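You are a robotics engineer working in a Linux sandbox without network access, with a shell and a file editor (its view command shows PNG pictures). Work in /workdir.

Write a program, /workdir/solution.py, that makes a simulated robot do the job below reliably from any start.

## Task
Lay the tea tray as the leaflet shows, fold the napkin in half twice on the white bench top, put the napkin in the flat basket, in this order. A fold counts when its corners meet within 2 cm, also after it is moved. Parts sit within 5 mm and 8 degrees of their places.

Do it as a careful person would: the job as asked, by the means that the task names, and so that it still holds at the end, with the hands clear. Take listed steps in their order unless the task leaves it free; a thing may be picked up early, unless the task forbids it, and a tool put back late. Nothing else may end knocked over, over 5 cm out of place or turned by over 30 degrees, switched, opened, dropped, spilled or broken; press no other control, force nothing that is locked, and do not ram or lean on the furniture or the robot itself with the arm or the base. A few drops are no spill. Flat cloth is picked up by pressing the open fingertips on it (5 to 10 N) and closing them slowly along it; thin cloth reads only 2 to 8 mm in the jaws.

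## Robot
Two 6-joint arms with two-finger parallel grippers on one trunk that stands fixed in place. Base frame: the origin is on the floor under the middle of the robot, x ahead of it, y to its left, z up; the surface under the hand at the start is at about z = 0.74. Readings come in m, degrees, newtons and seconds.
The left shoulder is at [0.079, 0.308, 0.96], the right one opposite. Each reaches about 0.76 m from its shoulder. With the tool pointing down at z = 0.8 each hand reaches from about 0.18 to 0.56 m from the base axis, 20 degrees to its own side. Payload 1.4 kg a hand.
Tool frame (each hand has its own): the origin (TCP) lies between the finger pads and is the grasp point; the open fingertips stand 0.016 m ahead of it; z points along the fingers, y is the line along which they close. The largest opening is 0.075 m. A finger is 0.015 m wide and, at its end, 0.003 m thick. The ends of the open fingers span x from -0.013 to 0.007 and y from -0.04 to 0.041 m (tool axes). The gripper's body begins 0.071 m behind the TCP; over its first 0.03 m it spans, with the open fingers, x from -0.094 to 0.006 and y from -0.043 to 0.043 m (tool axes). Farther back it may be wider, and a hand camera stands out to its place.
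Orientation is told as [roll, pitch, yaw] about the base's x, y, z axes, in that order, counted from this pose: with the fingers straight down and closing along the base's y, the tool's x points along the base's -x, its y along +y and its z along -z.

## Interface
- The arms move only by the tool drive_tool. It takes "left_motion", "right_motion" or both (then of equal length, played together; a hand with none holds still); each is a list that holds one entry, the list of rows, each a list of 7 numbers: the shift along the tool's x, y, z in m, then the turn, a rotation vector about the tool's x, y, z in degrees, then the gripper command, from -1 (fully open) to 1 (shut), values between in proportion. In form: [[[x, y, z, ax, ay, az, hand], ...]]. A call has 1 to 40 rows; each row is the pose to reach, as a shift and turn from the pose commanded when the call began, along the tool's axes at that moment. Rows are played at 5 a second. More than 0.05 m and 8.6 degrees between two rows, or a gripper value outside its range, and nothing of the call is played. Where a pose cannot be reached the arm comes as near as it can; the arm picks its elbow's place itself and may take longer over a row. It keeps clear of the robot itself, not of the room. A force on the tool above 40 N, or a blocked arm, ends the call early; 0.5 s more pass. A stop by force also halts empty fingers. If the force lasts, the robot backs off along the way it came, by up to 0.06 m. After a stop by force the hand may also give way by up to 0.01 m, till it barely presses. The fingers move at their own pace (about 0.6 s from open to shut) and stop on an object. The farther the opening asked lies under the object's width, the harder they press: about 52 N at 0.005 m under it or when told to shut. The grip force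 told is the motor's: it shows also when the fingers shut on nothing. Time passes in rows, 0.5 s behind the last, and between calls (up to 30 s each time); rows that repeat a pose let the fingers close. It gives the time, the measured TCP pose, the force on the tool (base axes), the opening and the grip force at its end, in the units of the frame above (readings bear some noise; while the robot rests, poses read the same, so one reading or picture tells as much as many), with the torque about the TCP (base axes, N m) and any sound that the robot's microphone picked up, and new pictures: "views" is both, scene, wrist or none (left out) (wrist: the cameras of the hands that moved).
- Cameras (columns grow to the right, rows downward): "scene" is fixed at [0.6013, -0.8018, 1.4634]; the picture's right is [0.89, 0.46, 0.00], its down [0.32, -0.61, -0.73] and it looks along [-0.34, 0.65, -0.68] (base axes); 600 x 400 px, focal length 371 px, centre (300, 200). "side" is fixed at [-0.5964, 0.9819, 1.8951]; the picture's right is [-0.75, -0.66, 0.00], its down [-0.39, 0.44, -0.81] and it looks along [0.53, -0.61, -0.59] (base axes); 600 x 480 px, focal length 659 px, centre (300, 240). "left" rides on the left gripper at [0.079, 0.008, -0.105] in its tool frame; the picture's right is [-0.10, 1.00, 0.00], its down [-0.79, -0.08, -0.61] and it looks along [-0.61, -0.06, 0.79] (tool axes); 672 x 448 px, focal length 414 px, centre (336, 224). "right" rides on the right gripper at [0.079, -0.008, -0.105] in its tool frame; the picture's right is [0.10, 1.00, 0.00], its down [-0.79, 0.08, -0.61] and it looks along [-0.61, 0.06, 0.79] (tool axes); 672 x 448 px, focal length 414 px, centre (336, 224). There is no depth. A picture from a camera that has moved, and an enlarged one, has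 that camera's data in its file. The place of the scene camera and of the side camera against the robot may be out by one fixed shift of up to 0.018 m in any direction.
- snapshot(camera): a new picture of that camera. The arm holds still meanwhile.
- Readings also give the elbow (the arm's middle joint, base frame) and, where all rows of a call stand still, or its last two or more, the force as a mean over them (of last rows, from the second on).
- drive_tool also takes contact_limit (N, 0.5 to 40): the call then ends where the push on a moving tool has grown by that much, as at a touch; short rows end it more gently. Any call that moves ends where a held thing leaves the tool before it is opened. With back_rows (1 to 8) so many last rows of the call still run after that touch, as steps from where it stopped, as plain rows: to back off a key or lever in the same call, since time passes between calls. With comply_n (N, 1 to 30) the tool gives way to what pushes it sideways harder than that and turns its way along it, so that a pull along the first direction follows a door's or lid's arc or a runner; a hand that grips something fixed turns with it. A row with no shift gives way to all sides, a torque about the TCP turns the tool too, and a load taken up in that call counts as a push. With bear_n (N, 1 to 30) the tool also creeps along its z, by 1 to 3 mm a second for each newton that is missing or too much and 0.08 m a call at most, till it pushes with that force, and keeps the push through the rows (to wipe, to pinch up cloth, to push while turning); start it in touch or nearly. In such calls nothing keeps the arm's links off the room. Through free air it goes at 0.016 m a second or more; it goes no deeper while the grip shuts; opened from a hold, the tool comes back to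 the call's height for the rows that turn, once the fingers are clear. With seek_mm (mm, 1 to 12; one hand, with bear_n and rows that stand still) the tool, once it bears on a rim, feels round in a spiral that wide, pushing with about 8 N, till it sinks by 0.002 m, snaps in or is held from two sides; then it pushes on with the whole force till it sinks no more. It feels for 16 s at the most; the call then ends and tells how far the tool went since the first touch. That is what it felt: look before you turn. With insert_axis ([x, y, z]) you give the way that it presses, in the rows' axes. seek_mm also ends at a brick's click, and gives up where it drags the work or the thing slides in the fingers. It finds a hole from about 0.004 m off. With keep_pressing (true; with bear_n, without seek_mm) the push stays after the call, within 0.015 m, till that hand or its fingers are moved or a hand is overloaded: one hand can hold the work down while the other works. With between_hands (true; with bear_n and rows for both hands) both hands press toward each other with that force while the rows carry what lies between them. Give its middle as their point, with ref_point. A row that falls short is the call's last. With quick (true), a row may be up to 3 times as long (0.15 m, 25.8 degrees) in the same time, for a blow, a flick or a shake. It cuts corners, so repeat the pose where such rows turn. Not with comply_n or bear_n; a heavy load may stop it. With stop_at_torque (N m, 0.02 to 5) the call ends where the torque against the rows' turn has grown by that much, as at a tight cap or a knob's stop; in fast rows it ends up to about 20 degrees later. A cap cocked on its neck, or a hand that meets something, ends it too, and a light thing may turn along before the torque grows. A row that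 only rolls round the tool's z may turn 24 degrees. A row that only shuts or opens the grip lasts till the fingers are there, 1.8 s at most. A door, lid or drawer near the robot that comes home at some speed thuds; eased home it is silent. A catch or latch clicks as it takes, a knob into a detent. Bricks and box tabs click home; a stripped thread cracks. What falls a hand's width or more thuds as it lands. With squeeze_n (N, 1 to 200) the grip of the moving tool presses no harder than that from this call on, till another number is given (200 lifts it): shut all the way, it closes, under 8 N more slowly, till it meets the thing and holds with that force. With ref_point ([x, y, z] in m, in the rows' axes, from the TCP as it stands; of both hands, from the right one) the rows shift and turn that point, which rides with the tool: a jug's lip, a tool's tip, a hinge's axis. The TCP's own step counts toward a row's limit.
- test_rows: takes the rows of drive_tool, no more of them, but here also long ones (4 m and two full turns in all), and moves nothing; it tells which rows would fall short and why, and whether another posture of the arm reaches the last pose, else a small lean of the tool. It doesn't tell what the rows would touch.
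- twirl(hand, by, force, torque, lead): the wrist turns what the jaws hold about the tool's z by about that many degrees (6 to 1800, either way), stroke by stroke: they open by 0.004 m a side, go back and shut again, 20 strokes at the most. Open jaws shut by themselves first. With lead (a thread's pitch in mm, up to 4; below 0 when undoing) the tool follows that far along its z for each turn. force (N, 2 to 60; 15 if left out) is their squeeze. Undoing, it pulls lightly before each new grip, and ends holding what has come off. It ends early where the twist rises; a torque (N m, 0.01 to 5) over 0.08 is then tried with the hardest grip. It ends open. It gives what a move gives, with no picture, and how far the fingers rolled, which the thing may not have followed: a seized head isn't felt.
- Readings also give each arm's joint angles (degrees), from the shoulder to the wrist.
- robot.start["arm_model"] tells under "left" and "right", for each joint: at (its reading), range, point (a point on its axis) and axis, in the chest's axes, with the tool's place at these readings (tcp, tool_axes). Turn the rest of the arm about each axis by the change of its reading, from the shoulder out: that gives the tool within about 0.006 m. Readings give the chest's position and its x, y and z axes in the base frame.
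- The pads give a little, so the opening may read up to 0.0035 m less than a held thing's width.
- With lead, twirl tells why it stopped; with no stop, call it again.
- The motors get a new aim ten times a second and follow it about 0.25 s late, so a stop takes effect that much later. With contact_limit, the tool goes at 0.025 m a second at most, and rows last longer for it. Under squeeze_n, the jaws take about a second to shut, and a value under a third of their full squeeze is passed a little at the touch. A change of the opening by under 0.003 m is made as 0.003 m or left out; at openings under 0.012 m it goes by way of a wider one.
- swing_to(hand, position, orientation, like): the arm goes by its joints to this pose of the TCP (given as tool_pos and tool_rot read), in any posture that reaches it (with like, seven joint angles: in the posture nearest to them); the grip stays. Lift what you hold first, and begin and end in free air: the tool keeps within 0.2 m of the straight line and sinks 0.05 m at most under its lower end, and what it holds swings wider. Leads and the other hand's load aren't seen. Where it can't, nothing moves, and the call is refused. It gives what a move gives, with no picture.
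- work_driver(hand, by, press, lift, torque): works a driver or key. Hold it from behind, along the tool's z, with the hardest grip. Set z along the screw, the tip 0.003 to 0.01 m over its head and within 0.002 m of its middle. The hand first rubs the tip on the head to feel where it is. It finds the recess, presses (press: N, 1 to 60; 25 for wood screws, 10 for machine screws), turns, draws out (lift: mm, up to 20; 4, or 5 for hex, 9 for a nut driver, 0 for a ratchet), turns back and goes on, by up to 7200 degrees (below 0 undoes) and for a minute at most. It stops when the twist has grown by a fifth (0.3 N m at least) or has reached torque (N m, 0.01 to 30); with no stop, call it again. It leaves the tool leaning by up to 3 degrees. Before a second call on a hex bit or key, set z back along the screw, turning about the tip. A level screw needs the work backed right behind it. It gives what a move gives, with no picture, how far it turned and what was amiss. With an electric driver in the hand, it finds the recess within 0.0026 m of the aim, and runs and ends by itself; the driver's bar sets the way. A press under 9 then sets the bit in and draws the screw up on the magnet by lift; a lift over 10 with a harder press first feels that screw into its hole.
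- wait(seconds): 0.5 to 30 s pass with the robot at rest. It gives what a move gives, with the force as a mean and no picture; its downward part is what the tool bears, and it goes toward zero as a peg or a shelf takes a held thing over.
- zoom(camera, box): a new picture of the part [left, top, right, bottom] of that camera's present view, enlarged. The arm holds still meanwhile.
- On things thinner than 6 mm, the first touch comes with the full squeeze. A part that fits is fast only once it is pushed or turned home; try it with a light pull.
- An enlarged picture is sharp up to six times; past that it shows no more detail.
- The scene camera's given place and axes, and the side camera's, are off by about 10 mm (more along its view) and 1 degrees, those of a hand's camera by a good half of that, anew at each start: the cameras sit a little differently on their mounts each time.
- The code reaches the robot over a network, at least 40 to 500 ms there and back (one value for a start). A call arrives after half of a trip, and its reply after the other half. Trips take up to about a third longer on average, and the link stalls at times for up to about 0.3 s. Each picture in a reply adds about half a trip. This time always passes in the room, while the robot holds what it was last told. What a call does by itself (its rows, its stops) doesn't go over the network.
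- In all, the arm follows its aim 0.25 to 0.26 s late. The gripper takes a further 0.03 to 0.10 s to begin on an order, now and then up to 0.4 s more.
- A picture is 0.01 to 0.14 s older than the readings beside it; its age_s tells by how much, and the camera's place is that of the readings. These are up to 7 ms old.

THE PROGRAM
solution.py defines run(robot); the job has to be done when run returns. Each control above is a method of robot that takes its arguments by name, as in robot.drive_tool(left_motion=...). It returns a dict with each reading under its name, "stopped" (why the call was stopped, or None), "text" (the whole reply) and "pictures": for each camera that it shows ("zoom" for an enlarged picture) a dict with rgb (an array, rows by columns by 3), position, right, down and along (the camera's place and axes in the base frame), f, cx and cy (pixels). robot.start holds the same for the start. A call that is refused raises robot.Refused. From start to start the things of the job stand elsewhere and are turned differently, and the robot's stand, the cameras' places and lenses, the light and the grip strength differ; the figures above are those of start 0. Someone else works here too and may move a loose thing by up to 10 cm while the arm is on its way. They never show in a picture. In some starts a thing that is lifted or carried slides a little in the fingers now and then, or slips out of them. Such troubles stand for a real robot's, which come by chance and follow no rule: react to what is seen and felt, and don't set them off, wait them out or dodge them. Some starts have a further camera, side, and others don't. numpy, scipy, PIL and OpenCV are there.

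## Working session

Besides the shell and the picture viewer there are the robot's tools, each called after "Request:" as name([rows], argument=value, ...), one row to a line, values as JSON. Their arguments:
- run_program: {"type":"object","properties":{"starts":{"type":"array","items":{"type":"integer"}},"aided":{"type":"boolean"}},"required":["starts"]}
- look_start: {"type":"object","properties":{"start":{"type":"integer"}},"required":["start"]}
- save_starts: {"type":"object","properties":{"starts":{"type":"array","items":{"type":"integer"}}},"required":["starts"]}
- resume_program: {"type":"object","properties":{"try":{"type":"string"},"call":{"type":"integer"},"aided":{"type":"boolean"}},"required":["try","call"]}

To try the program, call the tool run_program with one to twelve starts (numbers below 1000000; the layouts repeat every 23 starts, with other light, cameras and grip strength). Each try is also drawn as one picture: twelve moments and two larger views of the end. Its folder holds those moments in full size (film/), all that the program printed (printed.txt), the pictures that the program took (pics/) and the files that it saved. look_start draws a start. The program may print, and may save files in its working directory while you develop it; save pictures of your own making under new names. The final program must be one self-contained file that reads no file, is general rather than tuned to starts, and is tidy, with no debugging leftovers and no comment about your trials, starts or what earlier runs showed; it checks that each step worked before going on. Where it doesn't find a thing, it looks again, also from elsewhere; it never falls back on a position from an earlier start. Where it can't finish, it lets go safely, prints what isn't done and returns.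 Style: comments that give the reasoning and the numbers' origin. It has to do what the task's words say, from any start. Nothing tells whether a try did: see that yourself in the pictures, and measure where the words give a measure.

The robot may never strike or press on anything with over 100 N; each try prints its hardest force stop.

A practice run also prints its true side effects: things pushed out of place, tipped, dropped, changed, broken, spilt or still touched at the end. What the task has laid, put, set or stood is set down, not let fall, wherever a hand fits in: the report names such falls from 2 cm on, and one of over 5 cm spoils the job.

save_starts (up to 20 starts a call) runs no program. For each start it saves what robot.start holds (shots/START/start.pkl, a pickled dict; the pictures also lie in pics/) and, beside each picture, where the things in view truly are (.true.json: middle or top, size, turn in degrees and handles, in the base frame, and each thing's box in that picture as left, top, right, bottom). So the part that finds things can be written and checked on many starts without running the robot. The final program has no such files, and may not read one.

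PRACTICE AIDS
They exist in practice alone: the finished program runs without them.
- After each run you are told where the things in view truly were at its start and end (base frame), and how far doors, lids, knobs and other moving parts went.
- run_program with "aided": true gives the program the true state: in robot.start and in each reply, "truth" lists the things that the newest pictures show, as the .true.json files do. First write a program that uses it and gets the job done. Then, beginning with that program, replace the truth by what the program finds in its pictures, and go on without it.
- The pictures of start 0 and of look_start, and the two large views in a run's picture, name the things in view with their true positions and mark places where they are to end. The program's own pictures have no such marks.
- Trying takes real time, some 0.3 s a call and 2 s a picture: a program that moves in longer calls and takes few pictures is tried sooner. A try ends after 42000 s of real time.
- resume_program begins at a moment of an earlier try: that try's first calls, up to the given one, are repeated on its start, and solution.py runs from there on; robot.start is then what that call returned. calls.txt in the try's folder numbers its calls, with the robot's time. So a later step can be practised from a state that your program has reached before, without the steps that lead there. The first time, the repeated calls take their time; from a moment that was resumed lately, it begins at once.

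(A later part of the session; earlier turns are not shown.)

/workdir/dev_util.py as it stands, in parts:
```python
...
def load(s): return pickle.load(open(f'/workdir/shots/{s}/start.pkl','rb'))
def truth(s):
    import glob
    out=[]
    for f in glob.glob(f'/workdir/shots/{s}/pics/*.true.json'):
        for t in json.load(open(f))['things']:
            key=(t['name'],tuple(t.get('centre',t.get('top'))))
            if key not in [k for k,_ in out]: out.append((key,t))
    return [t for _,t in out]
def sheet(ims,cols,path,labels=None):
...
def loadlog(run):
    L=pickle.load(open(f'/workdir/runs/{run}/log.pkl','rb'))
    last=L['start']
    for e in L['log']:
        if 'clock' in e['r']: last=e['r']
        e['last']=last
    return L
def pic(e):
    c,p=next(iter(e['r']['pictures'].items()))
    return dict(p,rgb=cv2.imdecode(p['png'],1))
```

```bash
cd /workdir && cat src/30_view.py src/35_calibrate.py src/40_shapes.py
```

```text
# ---------------------------------------------------------------- pictures

class View:
    """A picture with its camera. For a hand camera the pose follows the arm's calibration."""

    def __init__(self, picture, arm=None):
        self.rgb = np.asarray(picture['rgb'])[..., :3]
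        self.f, self.centre = picture['f'], np.array([picture['cx'], picture['cy']])
        self.size = np.array(self.rgb.shape[1::-1])
        self.place = np.array(picture['position'], float)
        self.axes = squared_up(np.array([picture['right'], picture['down'], picture['along']]).T)
        self.arm = arm
        if arm:
            tool = self.axes @ turn(MOUNTS[arm.side][1]).T
            self.q = arm.joints_read_at(self.place - tool @ MOUNTS[arm.side][0], tool)
            self.gap = arm.gap
            self.recalibrate()

    def recalibrate(self):
        place, axes = self.arm.pose(self.q)
        self.place, self.axes = place + axes @ self.arm.mount, axes @ self.arm.mount_axes

    def pixels(self, points):
        local = (np.asarray(points) - self.place) @ self.axes
        return self.centre + self.f * local[..., :2] / np.maximum(local[..., 2:], 1e-3)

    def rays(self, pixels):
        local = (np.asarray(pixels, float) - self.centre) / self.f
        return np.concatenate([local, np.ones_like(local[..., :1])], axis=-1) @ self.axes.T

    def on_level(self, pixels, z):
        rays = self.rays(pixels)
        return self.place + rays * (z - self.place[2]) / np.minimum(rays[..., 2:], -1e-3)

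    def inside(self, pixels, margin=2):
        return ((pixels > margin) & (pixels < self.size - margin)).all(axis=-1)

    @cached_property
    def clear(self):
        """1 where the picture shows the room, 0 where the camera's own gripper is in the way."""
        mask = np.ones(self.rgb.shape[:2], np.uint8)
        if self.arm:
            outlines = finger_pixels(self, self.arm.mount, self.arm.mount_axes, FINGER_SHADOW)
            for outline in outlines:
                cv2.fillPoly(mask, [np.round(outline).astype(np.int32)], 0)
            mask[int(outlines[:, 0, 1].min()) - 45:] = 0
            mask = cv2.erode(mask, np.ones((5, 5), np.uint8))
        return mask.astype(np.float32)

    def shows(self, pixels, margin=2):
        return self.inside(pixels, margin) & (sample(self.clear, pixels) > 0.99)

    @cached_property
    def colour(self):
        """The picture with its cast and exposure taken out: the white bench is about (1, 1, 1)."""
        rgb = self.rgb.astype(np.float32) + 2
        some = rgb[::4, ::4][self.clear[::4, ::4] > 0]
        grey = some[some.min(axis=1) > 0.8 * some.max(axis=1)]
        if len(grey) < 200:
            return rgb / 170
        return rgb / np.median(grey[grey[:, 1] >= np.percentile(grey[:, 1], 60)], axis=0)

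    def from_above(self, image, grid, z):
        """An image of this view, redrawn on a grid of places (..., 2) at height z; 0 where unseen."""
        pixels = self.pixels(np.concatenate([grid, np.full(grid.shape[:-1] + (1,), z)], axis=-1))
        return sample(image * self.clear, pixels) * self.inside(pixels)


def grid_over(low, high, step):
    return np.stack(np.meshgrid(np.arange(low[0], high[0], step), np.arange(low[1], high[1], step),
                                indexing='ij'), axis=-1)


def ramp(values, zero, one):
    return np.clip((values - zero) / (one - zero), 0, 1).astype(np.float32)


def sample(image, pixels):
    """Image values at sub-pixel places; the last axis is the colour, if there is one."""
    where = np.asarray(pixels, np.float32).reshape(-1, pixels.shape[-2], 2) - 0.5
    values = cv2.remap(image, where, None, cv2.INTER_LINEAR, borderMode=cv2.BORDER_REPLICATE)
    return values.reshape(pixels.shape[:-1] + image.shape[2:])


def peak_of(curves):
    """Sub-sample place and height of each row's highest point."""
    rows = np.arange(len(curves))
    best = curves[:, 1:-1].argmax(axis=1) + 1
    a, b, c = curves[rows, best - 1], curves[rows, best], curves[rows, best + 1]
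    return best + np.clip(0.5 * (a - c) / np.minimum(a - 2 * b + c, -1e-9), -0.5, 0.5), b


def across(pixels, normals, reach):
    """Half-pixel steps along the normals, and the places that they lead to."""
    steps = np.arange(-reach, reach + 0.25, 0.5)
    return steps, pixels[:, None] + normals[:, None] * steps[:, None]


# ---------------------------------------------------------------- calibration

# The edge of a finger as its own camera sees it (tool frame, y from the finger's inner face):
# up the far side, across the tip, down the near side.
FINGER_EDGE = np.array([[-0.0478, 0.0020, -0.0332], [-0.0179, 0.0001, 0.0012], [-0.0054, 0.0002, 0.0155],
                        [0.0049, 0.0001, 0.0154], [0.0057, 0.0027, 0.0161], [0.0069, 0.0069, -0.0132],
                        [0.0083, 0.0212, -0.0509]])
FINGER_SHADOW = np.vstack([FINGER_EDGE, [[0.009, 0.026, -0.066], [-0.02, 0.026, -0.075], [-0.06, 0.002, -0.06]]])
FINGERTIP = 0.016

# The tray's rings in its own frame (x, y, radius of the 6 mm wide band's middle), from the
# leaflet's view from above: teapot, tin, three cups.
RINGS = np.array([[-0.045, 0.035, 0.0376], [0.075, 0.050, 0.0271],
                  [-0.075, -0.058, 0.0246], [0.0, -0.058, 0.0246], [0.075, -0.058, 0.0246]])
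RING_LEVEL = BENCH + 0.009
TRAY_FLOOR = BENCH + 0.008
TRAY_HALF = np.array([0.12, 0.10])


def finger_pixels(view, mount, mount_axes, shape=FINGER_EDGE):
    both = np.array([shape * [1, side, 1] + [0, side * view.gap / 2, 0] for side in (1, -1)])
    local = (both - mount) @ mount_axes
    return view.centre + view.f * local[..., :2] / local[..., 2:]


def find_mount(arm, views):
    """Set the camera's true place on the gripper from the dark fingers' outline in its pictures.

    The views must have the same opening. Each pixel's brightest value among them is used,
    so that the fingers stand out wherever some picture has a light ground behind them.
    """
    bright = np.max([view.rgb.astype(np.float32).mean(axis=2) for view in views], axis=0)
    counts = [8, 4, 3, 2, 6, 12]
    piece = np.repeat(np.arange(6), counts)
    share = np.concatenate([0.05 + 0.9 * (np.arange(n) + 0.5) / n for n in counts])[:, None]
    mount, mount_axes = np.array(MOUNTS[arm.side][0]), turn(MOUNTS[arm.side][1])

    def outline(change):
        corners = finger_pixels(views[0], mount + change[:3], turn(change[3:]) @ mount_axes)
        way = corners[:, piece + 1] - corners[:, piece]
        normals = unit(way)[..., ::-1] * [[[1, -1]], [[-1, 1]]]
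        return (corners[:, piece] + way * share).reshape(-1, 2), normals.reshape(-1, 2)

    def contrast(change):
        pixels, normals = outline(change)
        outer, inner = sample(bright, np.array([pixels + 6 * normals, pixels - 6 * normals])) + 8
        return np.clip(np.log(outer / inner), -0.3, 0.7).mean()

    sideways = np.arange(-0.016, 0.017, 0.002)
    change = max((np.r_[mount_axes @ [x, y, z], 0, 0, 0] for x in sideways for y in sideways
                  for z in np.arange(-0.016, 0.017, 0.004)), key=contrast)
    for reach in (9, 6, 4, 3):
        pixels, normals = outline(change)
        steps, places = across(pixels, normals, reach)
        values = sample(bright, places)
        at, rise = peak_of((values[:, 3:] - values[:, :-3]) / values.max(axis=1, keepdims=True))
        edges = pixels + normals * (steps[0] + 0.5 * at + 0.75)[:, None]
        good = (rise > 0.12) & (values[:, :3].mean(axis=1) < 0.7 * values[:, -3:].mean(axis=1)) & (pixels[:, 1] < 360)

        def misfit(x):
            p, n = outline(x)
            return np.r_[((edges - p) * n).sum(axis=1)[good] / 0.4, x[:3] / 0.005, x[3:] / 0.007]
        fit = least_squares(misfit, change, loss='soft_l1', x_scale=0.001)
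        change = fit.x
    if (abs(fit.fun[:-6]) < 2).sum() < 40:
        raise Trouble(f'the {arm.side} fingers are not clear in their camera')
    arm.mount, arm.mount_axes = mount + change[:3], turn(change[3:]) @ mount_axes


class Tray:
    def __init__(self, x, y, yaw):
        self.place, self.yaw = np.array([x, y, RING_LEVEL]), yaw
        self.axes = about_z(yaw)

    def ring(self, index):
        """The spot on the tray's floor in the middle of a ring."""
        return at_height(self.place + self.axes @ [*RINGS[index, :2], 0], TRAY_FLOOR)


def goldness(view):
    red, green, blue = np.moveaxis(view.colour, -1, 0)
    return np.maximum(0, np.minimum(green - blue, 2.2 * (green - 0.55 * red)))


def off_rings(points):
    """Signed distance of tray-frame points from the nearest ring's middle line."""
    misses = np.linalg.norm(points[..., None, :2] - RINGS[:, :2], axis=-1) - RINGS[:, 2]
    return np.take_along_axis(misses, abs(misses).argmin(axis=-1)[..., None], -1)[..., 0]


def search_tray(view, low=(0.1, -0.3), high=(0.7, 0.8)):
    """Best match of gold rings on a dark ground in this view: (score up to 1, tray)."""
    step = 0.004
    grid = grid_over(np.array(low) - 0.1, np.array(high) + 0.1, step)
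    gold = ramp(goldness(view), 0.08, 0.2)
    dark = ramp(view.colour.max(axis=2), 0.75, 0.5) * (1 - gold)
    gold, dark = (view.from_above(image, grid, RING_LEVEL) for image in (gold, dark))
    gold_nearby = cv2.GaussianBlur(cv2.dilate(gold, np.ones((2, 2))), (0, 0), 0.8)
    around = grid_over([-0.16, -0.16], [0.161, 0.161], step)
    best = (-1.0, None)
    for yaw in rad(np.arange(0, 360, 5)):
        for scale in (0.93, 1.0, 1.07) if view.arm else (1.0,):
            local = around @ about_z(yaw)[:2, :2] / scale
            miss = abs(off_rings(local))
            on_ring, floor = miss < 0.003, (miss > 0.010) & (abs(local) < TRAY_HALF - 0.006).all(axis=-1)
            score = sum(cv2.filter2D(image, -1, (part / part.sum()).astype(np.float32), borderType=0)
                        for image, part in ((0.65 * gold_nearby, on_ring), (0.35 * dark - 0.8 * gold, floor)))
            at = np.unravel_index(score.argmax(), score.shape)
            if score[at] > best[0]:
                best = (float(score[at]), Tray(*grid[at], yaw))
    return best


def ring_points(view, place, axes, reach):
    """Pixels on the middle lines of the rings, and their rings, for a camera pose in the tray's frame."""
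    angles = np.arange(48) * np.pi / 24
    which = np.repeat(np.arange(5), 48)
    outward = np.tile(np.c_[np.cos(angles), np.sin(angles), 0 * angles], (5, 1))
    middles = np.c_[RINGS[which, :2], 0 * which] + outward * RINGS[which, 2:]
    steps = np.arange(-reach, reach + 1e-6, 0.0003)

    def pixels_of(points):
        local = (points - place) @ axes
        return view.centre + view.f * local[..., :2] / np.maximum(local[..., 2:], 1e-3)
    pixels = pixels_of(middles[:, None] + outward[:, None] * steps[:, None])
    gold = sample(goldness(view), pixels)
    top = gold.max(axis=1, keepdims=True) + 1e-6
    band = ramp(gold / top, 0.35, 0.65)
    width, middle = band.sum(axis=1) * 0.0003, (band * steps).sum(axis=1) / (band.sum(axis=1) + 1e-6)
    ends = sample(view.colour.max(axis=2), pixels[:, [0, -1]]).max(axis=1)
    good = (view.shows(pixels).all(axis=1) & (top[:, 0] > 0.1) & (band[:, [0, -1]].max(axis=1) == 0)
            & (width > 0.004) & (width < 0.009) & (ends < 0.8))
    return pixels_of(middles + outward * middle[:, None])[good], which[good]


def camera_over_tray(view, tray):
    """The camera's pose in the tray's frame from the rings, and the weights of its six errors."""
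    place, axes = tray.axes.T @ (view.place - tray.place), tray.axes.T @ view.axes

    def on_tray(pixels, x):
        rays = np.c_[(pixels - view.centre) / view.f, np.ones(len(pixels))] @ (turn(x[3:]) @ axes).T
        return (place + x[:3] - rays * (place[2] + x[2]) / rays[:, 2:])[:, :2]
    prior = np.repeat([0.03, 0.08], 3)
    gold = np.argwhere((goldness(view) > 0.14) & (view.clear > 0))[:, ::-1] + 0.5
    gold = gold[abs(off_rings(on_tray(gold, np.zeros(6)))) < 0.016]
    if len(gold) < 150:
        raise Trouble('no rings in view')
    gold = gold[::len(gold) // 600 + 1]
    change = least_squares(lambda x: np.r_[off_rings(on_tray(gold, x)) / 0.003, x / prior], np.zeros(6),
                           loss='cauchy', x_scale=0.01).x
    for reach in (0.009, 0.007, 0.007):
        place, axes = place + change[:3], turn(change[3:]) @ axes
        pixels, which = ring_points(view, place, axes, reach)
        if (np.bincount(which, minlength=5) >= 15).sum() < 3:
            raise Trouble('too few rings in view')
        fit = least_squares(lambda x: np.r_[(np.linalg.norm(on_tray(pixels, x) - RINGS[which, :2], axis=1)
                                             - RINGS[which, 2]) / 0.0005, x / prior],
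                            np.zeros(6), loss='soft_l1', x_scale=0.01)
        change = fit.x
    if np.median(abs(fit.fun[:-6])) > 0.8:
        raise Trouble('the rings do not fit')
    # The joints' play (0.6 mm, 0.15 degrees) comes on top of what the picture leaves open.
    spread = np.linalg.inv(fit.jac.T @ fit.jac) + np.diag(np.repeat([0.0006, 0.0026], 3) ** 2)
    return place + change[:3], turn(change[3:]) @ axes, np.linalg.inv(np.linalg.cholesky(spread))


def fit_arm(arm, sightings, tray, tray_known):
    """Set an arm's offsets from (view, camera_over_tray) pairs; returns the tray and the worst misfit.

    Only the wrist may be far off. The first arm also fixes the common frame, by leaving
    its hand, in the middle of its workspace, where the readings put it.
    """
    usual = np.array([0.0, 0.3, 1.6, 1.2, np.pi / 2, 0.0])
    usual_place = arm.chain(usual)[0]

    def tray_of(x):
        return tray if tray_known else Tray(*(np.r_[tray.place[:2], tray.yaw] + x[9:]))

    def misfit(x):
        arm.offset, arm.shift = x[:6], x[6:9]
        where, errors = tray_of(x), []
        for view, (place, axes, weights) in sightings:
            view.recalibrate()
            errors.append(weights @ np.r_[where.axes.T @ (view.place - where.place) - place,
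                                          turn_of(where.axes.T @ view.axes @ axes.T)])
        return np.r_[np.concatenate(errors), x[:6] / rad([0.3, 0.3, 0.3, 6, 6, 6]),
                     (arm.pose(usual)[0] - usual_place) / 0.01, x[9:] / 0.3]
    fit = least_squares(misfit, np.r_[arm.offset, arm.shift, 0, 0, 0], x_scale=0.01, loss='soft_l1', f_scale=2)
    errors = misfit(fit.x)[:6 * len(sightings)].reshape(-1, 6)
    return tray_of(fit.x), np.sqrt((errors ** 2).mean(axis=1))


# ---------------------------------------------------------------- the parts' shapes

class Lathe:
    """A solid of revolution: (radius, height) corners from the bottom up, about an axis in the part's frame."""

    def __init__(self, corners, origin=(0, 0, 0), axis=UP):
        corners = np.array(corners, float)
        self.corners = np.vstack([[0, corners[0, 1]], corners, [0, corners[-1, 1]]])
        self.normals = unit(np.diff(self.corners, axis=0))[:, ::-1] * [1, -1]
        self.origin, axis = np.array(origin, float), unit(np.array(axis, float))
        sideways = unit(np.cross([0.6, 0.8, 0.0], axis))
        self.axes = np.array([sideways, np.cross(axis, sideways), axis]).T

    def at(self, radius, height, angles):
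        ring = np.stack(np.broadcast_arrays(radius * np.cos(angles), radius * np.sin(angles), height), axis=-1)
        return ring @ self.axes.T

    def contour(self, eye, spacing):
        """Points where the surface turns away from the eye, with the edge's direction and the outward normal."""
        eye = self.axes.T @ (eye - self.origin)
        distance, toward = np.hypot(eye[0], eye[1]) + 1e-9, heading(eye)
        found = []
        for i, (out, up) in enumerate(self.normals):
            (r0, z0), (r1, z1) = self.corners[i:i + 2]
            cosine = (out * r0 - up * (eye[2] - z0)) / (out * distance + 1e-12)
            if abs(cosine) < 1:
                count = max(1, int(round(np.hypot(r1 - r0, z1 - z0) / spacing)))
                t = np.tile((np.arange(count) + 0.5) / count, 2)
                angles = toward + np.repeat([1, -1], count) * np.arccos(cosine)
                found.append((self.at(r0 + t * (r1 - r0), z0 + t * (z1 - z0), angles),
                              self.at(r1 - r0, z1 - z0, angles), self.at(out, up, angles)))
            if i:
                angles = np.linspace(0, 2 * np.pi, max(8, int(2 * np.pi * r0 / spacing)), endpoint=False)
                pair = self.normals[i - 1:i + 1]
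                facing = pair[:, :1] * (distance * np.cos(angles - toward) - r0) + pair[:, 1:] * (eye[2] - z0)
                angles = angles[facing[0] * facing[1] < 0]
                found.append((self.at(r0, z0, angles), self.at(1, 0, angles + np.pi / 2),
                              self.at(*pair.sum(axis=0), angles)))
        points, ways, normals = map(np.vstack, zip(*found))
        return points + self.origin, unit(ways), normals

    def hoops(self, count=40):
        angles = np.linspace(0, 2 * np.pi, count, endpoint=False)
        return self.origin + self.at(self.corners[1:-1, :1], self.corners[1:-1, 1:], angles)


class Shape:
    """A part: its solids, and circles that show as edges inside its outline (radius, height, near half only)."""

    def __init__(self, solids, circles=()):
        self.solids, self.circles = solids, circles
        self.radius, self.height = solids[0].corners.max(axis=0)

    def paint(self, mask, pixels_of, value=1):
        for solid in self.solids:
            hoops = np.round(16 * (pixels_of(solid.hoops()) - 0.5)).clip(-1e6, 1e6).astype(np.int32)
            for lower, upper in zip(hoops, hoops[1:]):
                cv2.fillConvexPoly(mask, cv2.convexHull(np.vstack([lower, upper])), value, shift=4)

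    def edges(self, view, place, axes, spacing=0.003):
        """Visible edge points in the part's frame, their pixels, outward picture normals, and which are outline."""
        def pixels_of(points):
            return view.pixels(place + points @ axes.T)
        eye = axes.T @ (view.place - place)
        found = [solid.contour(eye, spacing) for solid in self.solids]
        outer = sum(len(points) for points, _, _ in found)
        for radius, height, near_half in self.circles:
            angles = np.linspace(-1, 1, int(2 * np.pi * radius / spacing), endpoint=False) * np.pi
            angles = heading(eye) + (angles[abs(angles) < 1.15] if near_half else angles)
            out = np.c_[np.cos(angles), np.sin(angles), 0 * angles]
            found.append((out * radius + height * UP, np.cross(UP, out), out))
        points, ways, outward = map(np.vstack, zip(*found))
        pixels = pixels_of(points)
        normals = unit(pixels_of(points + 1e-4 * ways) - pixels + 1e-12)[:, ::-1] * [1, -1]
        normals *= np.sign(((pixels_of(points + 1e-4 * outward) - pixels) * normals).sum(axis=1))[:, None]
        # An outline point counts only where no other bit of the part covers it.
        low = pixels.min(axis=0) - 4
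        zoom = 300 / (pixels.max(axis=0) + 4 - low).max()
        mask = np.zeros((300, 300), np.uint8)
        self.paint(mask, lambda p: (pixels_of(p) - low) * zoom)
        beyond = ((pixels - low) * zoom + 2.5 * normals).astype(int).clip(0, 299)
        outline = np.arange(len(points)) < outer
        keep = ~outline | (mask[beyond[:, 1], beyond[:, 0]] == 0)
        return points[keep], pixels[keep], normals[keep], outline[keep]


def rod(start, end, start_radius, end_radius):
    way = np.subtract(end, start)
    return Lathe([(start_radius, 0), (end_radius, np.linalg.norm(way))], start, way)
```

```bash
cd /workdir && cat shp.py t2.py dev_util.py exp/c.py exp/devlog.py; ls runs; ls runs/008_start1 | head -30; cat runs/008_start1/printed.txt | head -50
```

```text
from t2 import *
import sys
P0={'small cup':dict(p=[(19,0),(19.5,8),(25.5,18),(27.8,55),(26.8,56)],c=[(24.5,56,0)]),
'tea tin':dict(p=[(21.5,0),(21.5,53),(22.5,53),(22.5,67.5),(21,69)],c=[(22.5,53,1)]),
'tea strainer':dict(p=[(22.5,0),(22.5,35),(29,35),(29,37)],c=[(21,37,0),(29,35,1)]),
'teapot lid':dict(p=[(19,0),(19,6),(29,6),(29,9),(18,13),(5.5,15),(7.5,24),(5,27)],c=[]),
'clay teapot':dict(p=[(32,0),(32,6),(41,15),(45,28),(44,42),(37,53),(29,60),(29,66)],c=[(25.5,66,0)],rods=[(40,0,38,89,0,47,8,12),(0,40,28,0,60,40,8,7),(0,60,40,0,70,62,7,5)])}
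def flat_(P): return np.concatenate([np.ravel(P['p']),np.ravel([c[:2] for c in P['c']]),np.ravel(P.get('rods',[]))]).astype(float)
def unflat(P,x):
    n=2*len(P['p']); m=2*len(P['c'])
    return dict(p=x[:n].reshape(-1,2),c=[(*v,c[2]) for v,c in zip(x[n:n+m].reshape(-1,2),P['c'])],rods=x[n+m:].reshape(-1,8))
def mkshape(P):
    return Shape([Lathe(np.array(P['p'])/1e3)]+[rod(r[:3],r[3:6],r[6],r[7]) for r in np.array(P.get('rods',[]))/1e3],[(c[0]/1e3,c[1]/1e3,c[2]) for c in P['c']])
def measure(v,px,n,reach):
    st,w=across(px,n,reach); t=n[:,None,::-1]*[1,-1]
    val=sum(sample(v.colour,w+k*t) for k in(-1.5,0,1.5))/3
    g=np.linalg.norm(val[:,3:]-val[:,:-3],axis=2); s=st[:-3]+.75
    i,b=peak_of(g*np.exp(-.5*(s/(.8*reach))**2))
    return px+n*(s[0]+.5*i)[:,None],(b>.03)&v.shows(w).all(1)
def getviews():
    out={n:[] for n in P0}
    for run in('008_start1','008_start7'):
        L,arms,tray,mk=calib(run,False)
        for e in L['log']:
            if e['call']=='zoom' and e['tag'] in P0:
                v=mk(e); v.clear; c=[t for t in L['start']['truth'] if t['name']==e['tag']]; t=max(c,key=lambda t:t['centre'][1]*v.arm.sign)
                yaw=rad(t['yaw']); p=at_height(t['centre'],BENCH)
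                if e['tag']=='clay teapot': p=p-about_z(yaw)@[.022,.0145,0]
                out[e['tag']].append([v,p,yaw,run])
    return out
if __name__=='__main__':
    pickle.dump(getviews(),open('shapeviews.pkl','wb'))
    VV=pickle.load(open('shapeviews.pkl','rb')); ims=[]
    for n,V in VV.items():
        S=mkshape(P0[n])
        for v,p,yaw,run in V[::len(V)//4][:4]:
            a=v.rgb.copy(); _,px,nr,o=S.edges(v,p,about_z(yaw),.0015)
            for q in px: cv2.circle(a,tuple(np.round(q-.5).astype(int)),1,(255,255,0),-1)
            c=np.clip(v.pixels(p+.03*UP).astype(int)-[200,140],0,[272,168]); ims.append(a[c[1]:c[1]+280,c[0]:c[0]+400][::-1,::-1])
    sheet(ims,4,'v/a.png')
from dev_util import *
from lib import *
import time
np.set_printoptions(suppress=True,linewidth=170)
def calib(run,verbose=True):
    L=loadlog(run); st=L['start']; arms={h:Arm(st,h) for h in('left','right')}
    def mk(e):
        h=e['args']['camera']; arms[h].read(e['last']); return View(pic(e),arms[h])
    tray=None
    for h,arm in arms.items():
        es=[e for e in L['log'] if e['call']=='snapshot' and e['args']['camera']==h and e['last'][h+'_finger_gap']>.07]
        t0=time.time(); find_mount(arm,[mk(e) for e in es][:7])
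        S=[]
        for e in es:
            if e['tag']!='cal': continue
            v=mk(e); sc,t=search_tray(v)
            try: S.append((v,camera_over_tray(v,t))); tr=t
            except Trouble as x: print(x,sc)
            if verbose: print(round(sc,2),t.place.round(3),round(np.degrees(t.yaw)))
        tray,err=fit_arm(arm,S,tray or tr,tray is not None)
        if verbose: print(h,'mount',((arm.mount-MOUNTS[h][0])*1e3).round(1),'off',np.degrees(arm.offset).round(2),'shift',(arm.shift*1e3).round(1),'tray',tray.place.round(4),np.degrees(tray.yaw).round(2),err.round(1),round(time.time()-t0,1))
    return L,arms,tray,mk
if __name__=='__main__':
    for run in('008_start1','008_start7'): calib(run)
    for s in range(40):
        st=load(s); tr=[t for t in truth(s) if t['name']=='tea tray'][0]; o=f'{s}'
        for c in('scene','side','left'):
            sc,t=search_tray(View(st['pictures'][c],Arm(st,c) if c=='left' else None))
            o+=f"  {c} {sc:.2f} {apart(t.place,tr['centre'])*1e3:3.0f} {np.degrees(wrapped(t.yaw-rad(tr['yaw']))):4.0f}"
        print(o)
import pickle, json, numpy as np, cv2
from PIL import Image
def load(s): return pickle.load(open(f'/workdir/shots/{s}/start.pkl','rb'))
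def truth(s):
    import glob
    out=[]
    for f in glob.glob(f'/workdir/shots/{s}/pics/*.true.json'):
        for t in json.load(open(f))['things']:
            key=(t['name'],tuple(t.get('centre',t.get('top'))))
            if key not in [k for k,_ in out]: out.append((key,t))
    return [t for _,t in out]
def sheet(ims,cols,path,labels=None):
    h=max(i.shape[0] for i in ims); w=max(i.shape[1] for i in ims)
    rows=(len(ims)+cols-1)//cols
    S=np.zeros((rows*h,cols*w,3),np.uint8)
    for k,i in enumerate(ims):
        i=np.ascontiguousarray(i).copy()
        if i.ndim==2: i=np.dstack([i]*3)
        if labels: cv2.putText(i,str(labels[k]),(4,16),0,0.55,(255,255,0),2)
        S[k//cols*h:k//cols*h+i.shape[0],k%cols*w:k%cols*w+i.shape[1]]=i
    Image.fromarray(S).save(path)
def loadlog(run):
    L=pickle.load(open(f'/workdir/runs/{run}/log.pkl','rb'))
    last=L['start']
    for e in L['log']:
        if 'clock' in e['r']: last=e['r']
        e['last']=last
    return L
def pic(e):
    c,p=next(iter(e['r']['pictures'].items()))
    return dict(p,rgb=cv2.imdecode(p['png'],1))
def look_pose(arm,target,yaw,tilt,dist,aim=rad(24)):
    R=hand_axes(yaw,tilt); ray=R@np.array([-np.sin(aim),-0.04*arm.sign,np.cos(aim)])
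    return target-dist*ray-R@arm.mount,R
def run(robot):
    robot=Logged(robot); B=Body(robot); L,R=B.arms
    T=robot.start['truth']; get=lambda n:[np.array(t['centre']) for t in T if t['name']==n]
    def go(arm,p,Rr,settle=False):
        q=arm.solve(p,Rr)
        if q is None: return False
        ok=B.play({arm:paced(arm,[arm.goal,q],0.04)})
        if not ok: print('stop',robot.extra()); B.renew_aim(arm)
        e=[np.round((arm.pose()[0]-p)*1e3,1)]
        if settle:
            for i in range(4):
                B.settle([arm],0.0001,1); e.append(np.round((arm.pose()[0]-p)*1e3,1))
        print(arm.side,robot.last['clock'],*e)
        return True
    for a in B.arms: B.renew_aim(a)
    park=lambda a: go(a,np.array([.22,.55*a.sign,1.05]),hand_axes(.9*a.sign,.3))
    park(R); tray=get('tea tray')[0]
    robot.tag='cal'
    for yaw,tilt,d in [(0,0,.34),(-70,0,.33),(70,0,.33),(0,15,.40),(-40,15,.36),(40,15,.36)]:
        if go(L,*look_pose(L,tray,rad(yaw),rad(tilt),d),True): B.look(L)
    def close(a,names):
        for n in names:
            c=get(n); c=c[int(np.argmax([a.sign*x[1] for x in c]))]
            robot.tag=n; az=a.bearing(c)[0]; k=0
            for yaw,tilt,d in [(0,10,.24),(0,20,.26),(-50,25,.27),(50,25,.27),(0,42,.36),(0,30,.3)]:
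                p,Rr=look_pose(a,c,az+rad(yaw),rad(tilt),d)
                if p[2]>.83 and k<4 and go(a,p,Rr):
                    v=B.look(a); u=v.pixels(c); k+=1
                    x0=int(np.clip(u[0]-150,0,372)); y0=int(np.clip(u[1]-100,0,248))
                    robot.zoom(camera=a.side,box=[x0,y0,x0+300,y0+200])
    close(L,['clay teapot','tea tin','small cup'])
    park(L); robot.tag='cal'; k=0
    for yaw,tilt,d in [(70,20,.45),(40,15,.45),(110,20,.45),(90,30,.55),(60,30,.55),(90,10,.4),(120,30,.55)]:
        if go(R,*look_pose(R,tray,rad(yaw),rad(tilt),d),True): B.look(R)
    close(R,['tea strainer','teapot lid','small cup'])
    robot.tag='hand'
    go(R,np.array([.38,-.30,.95]),hand_axes(rad(90),rad(50)))
    for yaw in (0,90,-60):
        go(L,np.array([.38,.06,.9]),hand_axes(rad(yaw),0)); B.look(R)
    robot.tag='fingers'
    go(R,np.array([.5,-.45,.9]),hand_axes(-.6,.3))
    for g in (.075,.05,.025,0):
        B.play({R:[R.goal]*3},{R:g}); print(R.gap); B.look(R)
    robot.save()
import pickle, time
class Logged:
    """dev only: records every call"""
    def __init__(s,robot):
        s.__dict__.update(r=robot,start=robot.start,Refused=robot.Refused,log=[],tag='',last=robot.start,truth={})
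    def __getattr__(s,n):
        f=getattr(s.r,n)
        def call(**k):
            r=f(**k)
            if 'clock' in r: s.last=r
            rec={a:b for a,b in r.items() if a!='pictures'}
            rec['pictures']={c:dict({a:b for a,b in p.items() if a!='rgb'},png=cv2.imencode('.png',np.asarray(p['rgb']))[1]) for c,p in r.get('pictures',{}).items()}
            s.log.append(dict(n=len(s.log)+1,call=n,args=k,tag=s.tag,r=rec))
            return r
        return call
    def extra(s): return [l for l in s.last['text'].split('\n') if not l.startswith(('left_','right_','chest','clock','left joints','right joints'))]
    def save(s,**k): pickle.dump(dict(start=s.start,log=s.log,**k),open('log.pkl','wb'))
003_start0
004_start0
005_start0
006_start1
007_start2
007_start3
007_start4
008_start1
008_start7
calls.txt
film
film.png
log.pkl
pics
printed.txt
solution.py
right 4.3 [ 0.8 -0.   0.9]
left 9.1 [ 2.  -0.5 -0.2] [-0.6 -0.   0.6] [-0.9  0.  -0. ] [-0.5 -0.2 -0.8] [-0.4  0.5 -1.1]
left 15.4 [-0.1  0.5 -1.4] [ 0.3  0.5 -0.3] [ 0.3 -0.   0.6] [ 0.3 -0.4  0.7] [ 0.3 -0.3  0.8]
left 24.0 [ 0.2 -0.2  1.1] [-1.2  0.3 -0.2] [-0.3  0.1 -1.7] [ 0.1 -0.4 -0.7] [-0.6 -0.3 -0.7]
left 30.6 [ 0.9 -0.2  2.6] [-1.3  1.1 -0. ] [-1.2 -0.2 -0.7] [-1.4 -0.1 -0.7] [-0.6 -0.4 -1.5]
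left 36.2 [ 2.1  1.  -0.9] [ 0.5 -0.4 -0.4] [-0.   0.4  0.8] [-0.1  0.2  1. ] [0.4 0.5 0.2]
left 43.0 [-0.8  0.3  0.9] [-1.   0.1 -2.4] [-0.9  0.2 -0.9] [ 0.   0.  -0.2] [ 0.2 -0.4  0.2]
left 45.8 [-3.9  0.4 -1.7]
left 47.3 [ 3.4 -1.1  3.7]
left 50.1 [2.6 0.  3.8]
left 54.6 [ 3.1 -1.7  2.2]
left 56.9 [1.9 1.2 0.5]
left 58.5 [3.9 0.6 2.8]
left 61.2 [1.9 0.2 2. ]
left 65.7 [ 2.1 -0.1  0.7]
left 68.6 [ 1.  -0.5  3.8]
left 71.4 [4.2 0.7 5.9]
left 75.7 [ 1.3 -0.2 -1. ]
left 78.6 [-2.4 -0.2 -2.2]
left 81.6 [0.7 0.3 7.2]
right 89.9 [1.2 1.7 1.3] [-0.  -1.2  0.1] [-1.3  0.  -0.8] [ 0.7 -1.2 -3. ] [0.2 1.1 1.3]
right 94.9 [-0.7  0.8  0.4] [-0.   0.2  0.1] [-1.  -1.7 -0.6] [-0.2 -0.1  1.5] [2.2 0.7 1.4]
right 100.1 [1.1 1.6 0.4] [-0.   0.   0.1] [-0.  -0.8 -0.2] [-0.8 -0.9 -0.2] [ 0.2 -0.1  0.1]
right 104.5 [ 2.8 -1.3  2. ]
right 107.2 [ 2.1 -0.9  1.5]
right 111.5 [1.1 0.3 1.2]
right 114.5 [ 0.5 -0.5  0.3]
right 117.0 [ 2.4 -1.1  0.9]
right 118.6 [ 2.6 -1.8 -1.3]
right 121.3 [ 1.2  0.5 -0.1]
right 126.0 [0.6 0.7 0.2]
right 129.4 [2.  0.2 1. ]
right 130.9 [ 2.   0.6 -1.6]
right 133.6 [ 0.9 -0.3  0.7]
right 137.9 [0.2 0.3 0.3]
left 142.3 [ 1.6 -1.9  1.8]
left 145.4 [ 1.6 -0.6  1.9]
right 148.8 [ 0.4 -0.3  0.4]
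0.075
0.0499
0.0251
0.0
```

View /workdir/start0/pics/000_scene.png

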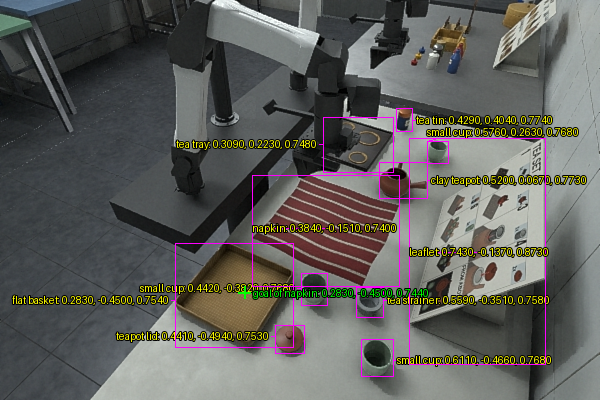

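View /workdir/start0/pics/000_side.png

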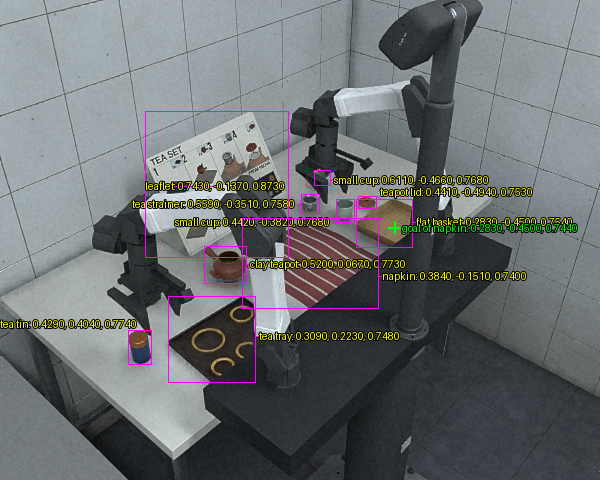

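```bash
cd /workdir && python3 -c "
from dev_util import *
for t in truth(0): print(t)
for s in range(23):
    T=truth(s); g=lambda n:[(round(t['centre'][0],2),round(t['centre'][1],2)) for t in T if t['name']==n]
    y=lambda n:[round(t['yaw']) for t in T if t['name']==n]
    print(s,'nap',g('napkin'),y('napkin'),'bask',g('flat basket'),y('flat basket'),'tray',g('tea tray'),y('tea tray'),'pot',g('clay teapot'),y('clay teapot'),'tin',g('tea tin'),'cups',g('small cup'),'str',g('tea strainer'),'lid',g('teapot lid'))
"; cat runs/008_start1/calls.txt | head -5
```

```text
{'name': 'tea tray', 'centre': [0.309, 0.223, 0.748], 'size': [0.24, 0.2, 0.016], 'yaw': -93.0, 'tilt': 0, 'foot_top_z': [0.74, 0.756], 'box': [168, 296, 255, 382]}
{'name': 'clay teapot', 'centre': [0.52, 0.067, 0.773], 'size': [0.134, 0.119, 0.066], 'yaw': 4.0, 'tilt': 0, 'foot_top_z': [0.74, 0.806], 'box': [204, 246, 246, 283]}
{'name': 'tea tin', 'centre': [0.429, 0.404, 0.774], 'size': [0.045, 0.045, 0.069], 'yaw': 87.0, 'tilt': 0, 'foot_top_z': [0.74, 0.809], 'box': [128, 330, 151, 364]}
{'name': 'small cup', 'centre': [0.576, 0.263, 0.768], 'size': [0.056, 0.055, 0.056], 'yaw': -158.0, 'tilt': 0, 'foot_top_z': [0.74, 0.796]}
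{'name': 'small cup', 'centre': [0.442, -0.382, 0.768], 'size': [0.056, 0.055, 0.056], 'yaw': 43.0, 'tilt': 0, 'foot_top_z': [0.74, 0.796], 'box': [336, 199, 354, 222]}
{'name': 'small cup', 'centre': [0.611, -0.466, 0.768], 'size': [0.056, 0.055, 0.056], 'yaw': 127.0, 'tilt': 0, 'foot_top_z': [0.74, 0.796], 'box': [314, 170, 330, 185]}
{'name': 'tea strainer', 'centre': [0.559, -0.351, 0.758], 'size': [0.058, 0.058, 0.037], 'yaw': 93.0, 'tilt': 0, 'foot_top_z': [0.74, 0.777], 'box': [301, 194, 319, 213]}
{'name': 'teapot lid', 'centre': [0.441, -0.494, 0.753], 'size': [0.058, 0.058, 0.027], 'yaw': -67.0, 'tilt': 0, 'foot_top_z': [0.74, 0.767], 'box': [358, 196, 376, 208]}
{'name': 'napkin', 'centre': [0.384, -0.151, 0.74], 'corners': [[0.532, -0.001, 0.741], [0.229, 0.008, 0.742], [0.226, -0.295, 0.741], [0.53, -0.303, 0.741]], 'top_z': 0.742, 'own_corners': [[0.229, 0.008, 0.742], [0.226, -0.295, 0.741], [0.53, -0.303, 0.741], [0.532, -0.001, 0.741]], 'lies_open': 1.0, 'box': [242, 218, 378, 308]}
{'name': 'white bench top', 'top': [0.528, -0.15, 0.74], 'size': [1.33, 0.7], 'yaw': -90.0}
{'name': 'napkin basket', 'top': [0.283, -0.45, 0.744], 'size': [0.187, 0.187], 'yaw': -91.0}
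{'name': 'flat basket', 'centre': [0.283, -0.45, 0.754], 'size': [0.195, 0.195, 0.028], 'yaw': -91.0, 'tilt': 0, 'foot_top_z': [0.74, 0.768], 'box': [356, 199, 412, 247]}
{'name': 'leaflet', 'centre': [0.743, -0.137, 0.873], 'size': [0.42, 0.193, 0.265], 'yaw': -89.0, 'tilt': 0, 'foot_top_z': [0.74, 1.005], 'box': [145, 111, 288, 257]}
1 0.8 s swing_to
2 1.6 s swing_to
3 4.3 s drive_tool
4 5.9 s drive_tool
5 6.7 s drive_toolTraceback (most recent call last):
  File "<string>", line 7, in <module>
    print(s,'nap',g('napkin'),y('napkin'),'bask',g('flat basket'),y('flat basket'),'tray',g('tea tray'),y('tea tray'),'pot',g('clay teapot'),y('clay teapot'),'tin',g('tea tin'),'cups',g('small cup'),'str',g('tea strainer'),'lid',g('teapot lid'))
                              ~^^^^^^^^^^
  File "<string>", line 6, in <lambda>
    y=lambda n:[round(t['yaw']) for t in T if t['name']==n]
                      ~^^^^^^^
KeyError: 'yaw'
```

```bash
cd /workdir && cat > lay.py <<'EOF'
from dev_util import *
for s in range(23):
    T=truth(s); g=lambda n:' '.join(f"({t['centre'][0]:.2f},{t['centre'][1]:.2f}"+(f",{t['yaw']:.0f})" if n in('flat basket','tea tray','clay teapot','tea tin') else ')') for t in T if t['name']==n)
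    b=[t for t in T if t['name']=='white bench top'][0]['top']
    print(s,f'edge {b[0]-.35:.2f}','nap',g('napkin'),'bask',g('flat basket'),'tray',g('tea tray'),'pot',g('clay teapot'),'tin',g('tea tin'),'cups',g('small cup'),'str',g('tea strainer'),'lid',g('teapot lid'),'leaf',g('leaflet'))
EOF
python3 lay.py
```

```text
0 edge 0.18 nap (0.38,-0.15) bask (0.28,-0.45,-91) tray (0.31,0.22,-93) pot (0.52,0.07,4) tin (0.43,0.40,87) cups (0.58,0.26) (0.44,-0.38) (0.61,-0.47) str (0.56,-0.35) lid (0.44,-0.49) leaf (0.74,-0.14)
1 edge 0.23 nap (0.43,-0.05) bask (0.34,-0.38,-94) tray (0.34,0.30,-93) pot (0.59,0.21,25) tin (0.51,0.38,99) cups (0.63,0.38) (0.63,-0.23) (0.55,-0.38) str (0.59,-0.47) lid (0.52,-0.26) leaf 
2 edge 0.23 nap (0.45,0.05) bask (0.35,-0.28,-99) tray (0.37,0.39,-87) pot (0.58,0.32,0) tin (0.76,0.35,-31) cups (0.65,0.53) (0.68,-0.34) (0.64,-0.24) str (0.55,-0.17) lid (0.55,-0.35) leaf 
3 edge 0.18 nap (0.38,-0.05) bask (0.35,-0.37,13) tray (0.31,0.28,-87) pot (0.52,0.17,-8) tin (0.48,0.43,-46) cups (0.51,0.33) (0.60,-0.55) (0.59,-0.18) str (0.60,-0.00) lid (0.54,-0.46) leaf 
4 edge 0.18 nap (0.33,-0.09) bask (0.29,-0.39,-91) tray (0.31,0.24,-96) pot (0.56,0.14,1) tin (0.50,0.36,23) cups (0.71,0.19) (0.55,-0.42) (0.61,-0.18) str (0.61,-0.34) lid (0.45,-0.33) leaf 
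5 edge 0.23 nap (0.43,-0.05) bask (0.35,-0.35,-102) tray (0.36,0.26,-90) pot (0.58,0.17,-7) tin (0.54,0.40,117) cups (0.67,0.32) (0.63,-0.22) (0.56,-0.44) str (0.52,-0.24) lid (0.67,-0.52) leaf 
6 edge 0.18 nap (0.36,0.10) bask (0.35,-0.20,-102) tray (0.32,0.47,88) pot (0.54,0.41,-46) tin (0.48,0.54,74) cups (0.60,0.26) (0.62,-0.14) (0.46,-0.38) str (0.55,-0.41) lid (0.59,0.01) leaf (0.76,0.16)
7 edge 0.18 nap (0.35,-0.15) bask (0.29,-0.42,-90) tray (0.28,0.22,-83) pot (0.58,0.09,3) tin (0.55,0.27,26) cups (0.46,0.21) (0.45,-0.65) (0.61,-0.32) str (0.56,-0.52) lid (0.54,-0.43) leaf 
8 edge 0.18 nap (0.38,-0.00) bask (0.30,-0.32,-93) tray (0.32,0.42,-77) pot (0.54,0.25,10) tin (0.62,0.45,-54) cups (0.30,0.23) (0.51,-0.21) (0.51,-0.43) str (0.60,-0.33) lid (0.50,-0.30) leaf 
9 edge 0.18 nap (0.38,-0.15) bask (0.31,-0.43,-92) tray (0.35,0.13,-180) pot (0.57,0.18,82) tin (0.48,0.33,-168) cups (0.58,0.00) (0.54,-0.55) (0.57,-0.63) str (0.59,-0.14) lid (0.60,-0.31) leaf 
10 edge 0.18 nap (0.38,-0.00) bask (0.29,-0.31,-86) tray (0.30,0.35,-91) pot (0.53,0.23,-14) tin (0.71,0.34,104) cups (0.48,0.46) (0.55,-0.20) (0.66,-0.27) str (0.46,-0.19) lid (0.57,-0.46) leaf 
11 edge 0.18 nap (0.38,-0.00) bask (0.28,-0.29,-91) tray (0.37,0.49,86) pot (0.55,0.25,-9) tin (0.59,0.38,-148) cups (0.62,0.48) (0.70,-0.27) (0.55,-0.36) str (0.55,-0.45) lid (0.46,-0.28) leaf 
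12 edge 0.18 nap (0.37,-0.11) bask (0.29,-0.39,-85) tray (0.36,0.24,-81) pot (0.57,0.17,180) tin (0.60,0.43,-125) cups (0.55,0.33) (0.58,-0.35) (0.66,-0.44) str (0.52,-0.47) lid (0.56,-0.26) leaf 
13 edge 0.18 nap (0.37,-0.01) bask (0.29,-0.30,-89) tray (0.28,0.33,-90) pot (0.50,0.22,4) tin (0.53,0.44,-97) cups (0.55,0.37) (0.69,-0.43) (0.52,-0.35) str (0.57,-0.15) lid (0.46,-0.49) leaf 
14 edge 0.18 nap (0.36,-0.05) bask (0.33,-0.33,-83) tray (0.33,0.25,-98) pot (0.53,0.19,-96) tin (0.61,0.33,-168) cups (0.39,0.49) (0.51,-0.36) (0.46,-0.53) str (0.67,-0.36) lid (0.58,-0.12) leaf 
15 edge 0.23 nap (0.48,0.04) bask (0.35,-0.22,-84) tray (0.35,0.37,-93) pot (0.55,0.28,-7) tin (0.65,0.47,126) cups (0.35,0.56) (0.55,-0.23) (0.61,-0.38) str (0.50,-0.41) lid (0.67,-0.18) leaf 
16 edge 0.18 nap (0.38,-0.05) bask (0.29,-0.36,-91) tray (0.30,0.24,-93) pot (0.50,0.23,-14) tin (0.49,0.48,78) cups (0.47,0.40) (0.51,-0.26) (0.58,-0.18) str (0.47,-0.39) lid (0.58,-0.35) leaf (0.77,-0.05)
17 edge 0.23 nap (0.39,-0.15) bask (0.36,-0.46,-91) tray (0.34,0.16,-89) pot (0.54,0.09,-6) tin (0.57,0.23,167) cups (0.62,0.36) (0.56,-0.38) (0.58,-0.54) str (0.63,-0.14) lid (0.71,-0.37) leaf 
18 edge 0.23 nap (0.42,-0.16) bask (0.38,-0.43,-98) tray (0.35,0.15,-85) pot (0.59,0.19,-22) tin (0.36,0.34,1) cups (0.66,0.34) (0.58,-0.38) (0.68,-0.41) str (0.57,-0.48) lid (0.72,-0.57) leaf 
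19 edge 0.23 nap (0.45,-0.06) bask (0.34,-0.34,-84) tray (0.36,0.28,-90) pot (0.56,0.19,3) tin (0.76,0.27,-118) cups (0.49,0.48) (0.54,-0.30) (0.53,-0.40) str (0.71,-0.32) lid (0.74,-0.41) leaf 
20 edge 0.18 nap (0.46,-0.14) bask (0.32,-0.44,-91) tray (0.32,0.15,-95) pot (0.53,0.16,176) tin (0.44,0.32,-13) cups (0.61,0.33) (0.58,-0.32) (0.48,-0.53) str (0.48,-0.41) lid (0.58,-0.59) leaf 
21 edge 0.23 nap (0.41,-0.05) bask (0.37,-0.32,-92) tray (0.37,0.24,-90) pot (0.57,0.18,1) tin (0.38,0.45,-75) cups (0.55,0.37) (0.63,-0.20) (0.59,-0.47) str (0.58,-0.32) lid (0.37,-0.52) leaf (0.75,0.06)
22 edge 0.18 nap (0.41,-0.11) bask (0.29,-0.40,-84) tray (0.31,0.20,-90) pot (0.56,0.14,9) tin (0.47,0.29,65) cups (0.67,0.26) (0.66,-0.37) (0.53,-0.43) str (0.58,-0.28) lid (0.64,-0.53) leaf 
```

```bash
cd /workdir && python3 -c "
from dev_util import *
ims=[]
for s in (0,4,6,9,15,22,30,33):
    st=load(s); ims.append(cv2.resize(st['pictures']['right']['rgb'],None,fx=.6,fy=.6,interpolation=cv2.INTER_AREA))
L=loadlog('008_start1')
es=[e for e in L['log'] if e['call']=='snapshot' and e['args']['camera']=='right' and e['tag'] in('cal','hand')]
for e in es[:4]: ims.append(cv2.resize(pic(e)['rgb'],None,fx=.6,fy=.6,interpolation=cv2.INTER_AREA))
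sheet(ims,4,'v/a.png')
"
```

```text
(no output)
```

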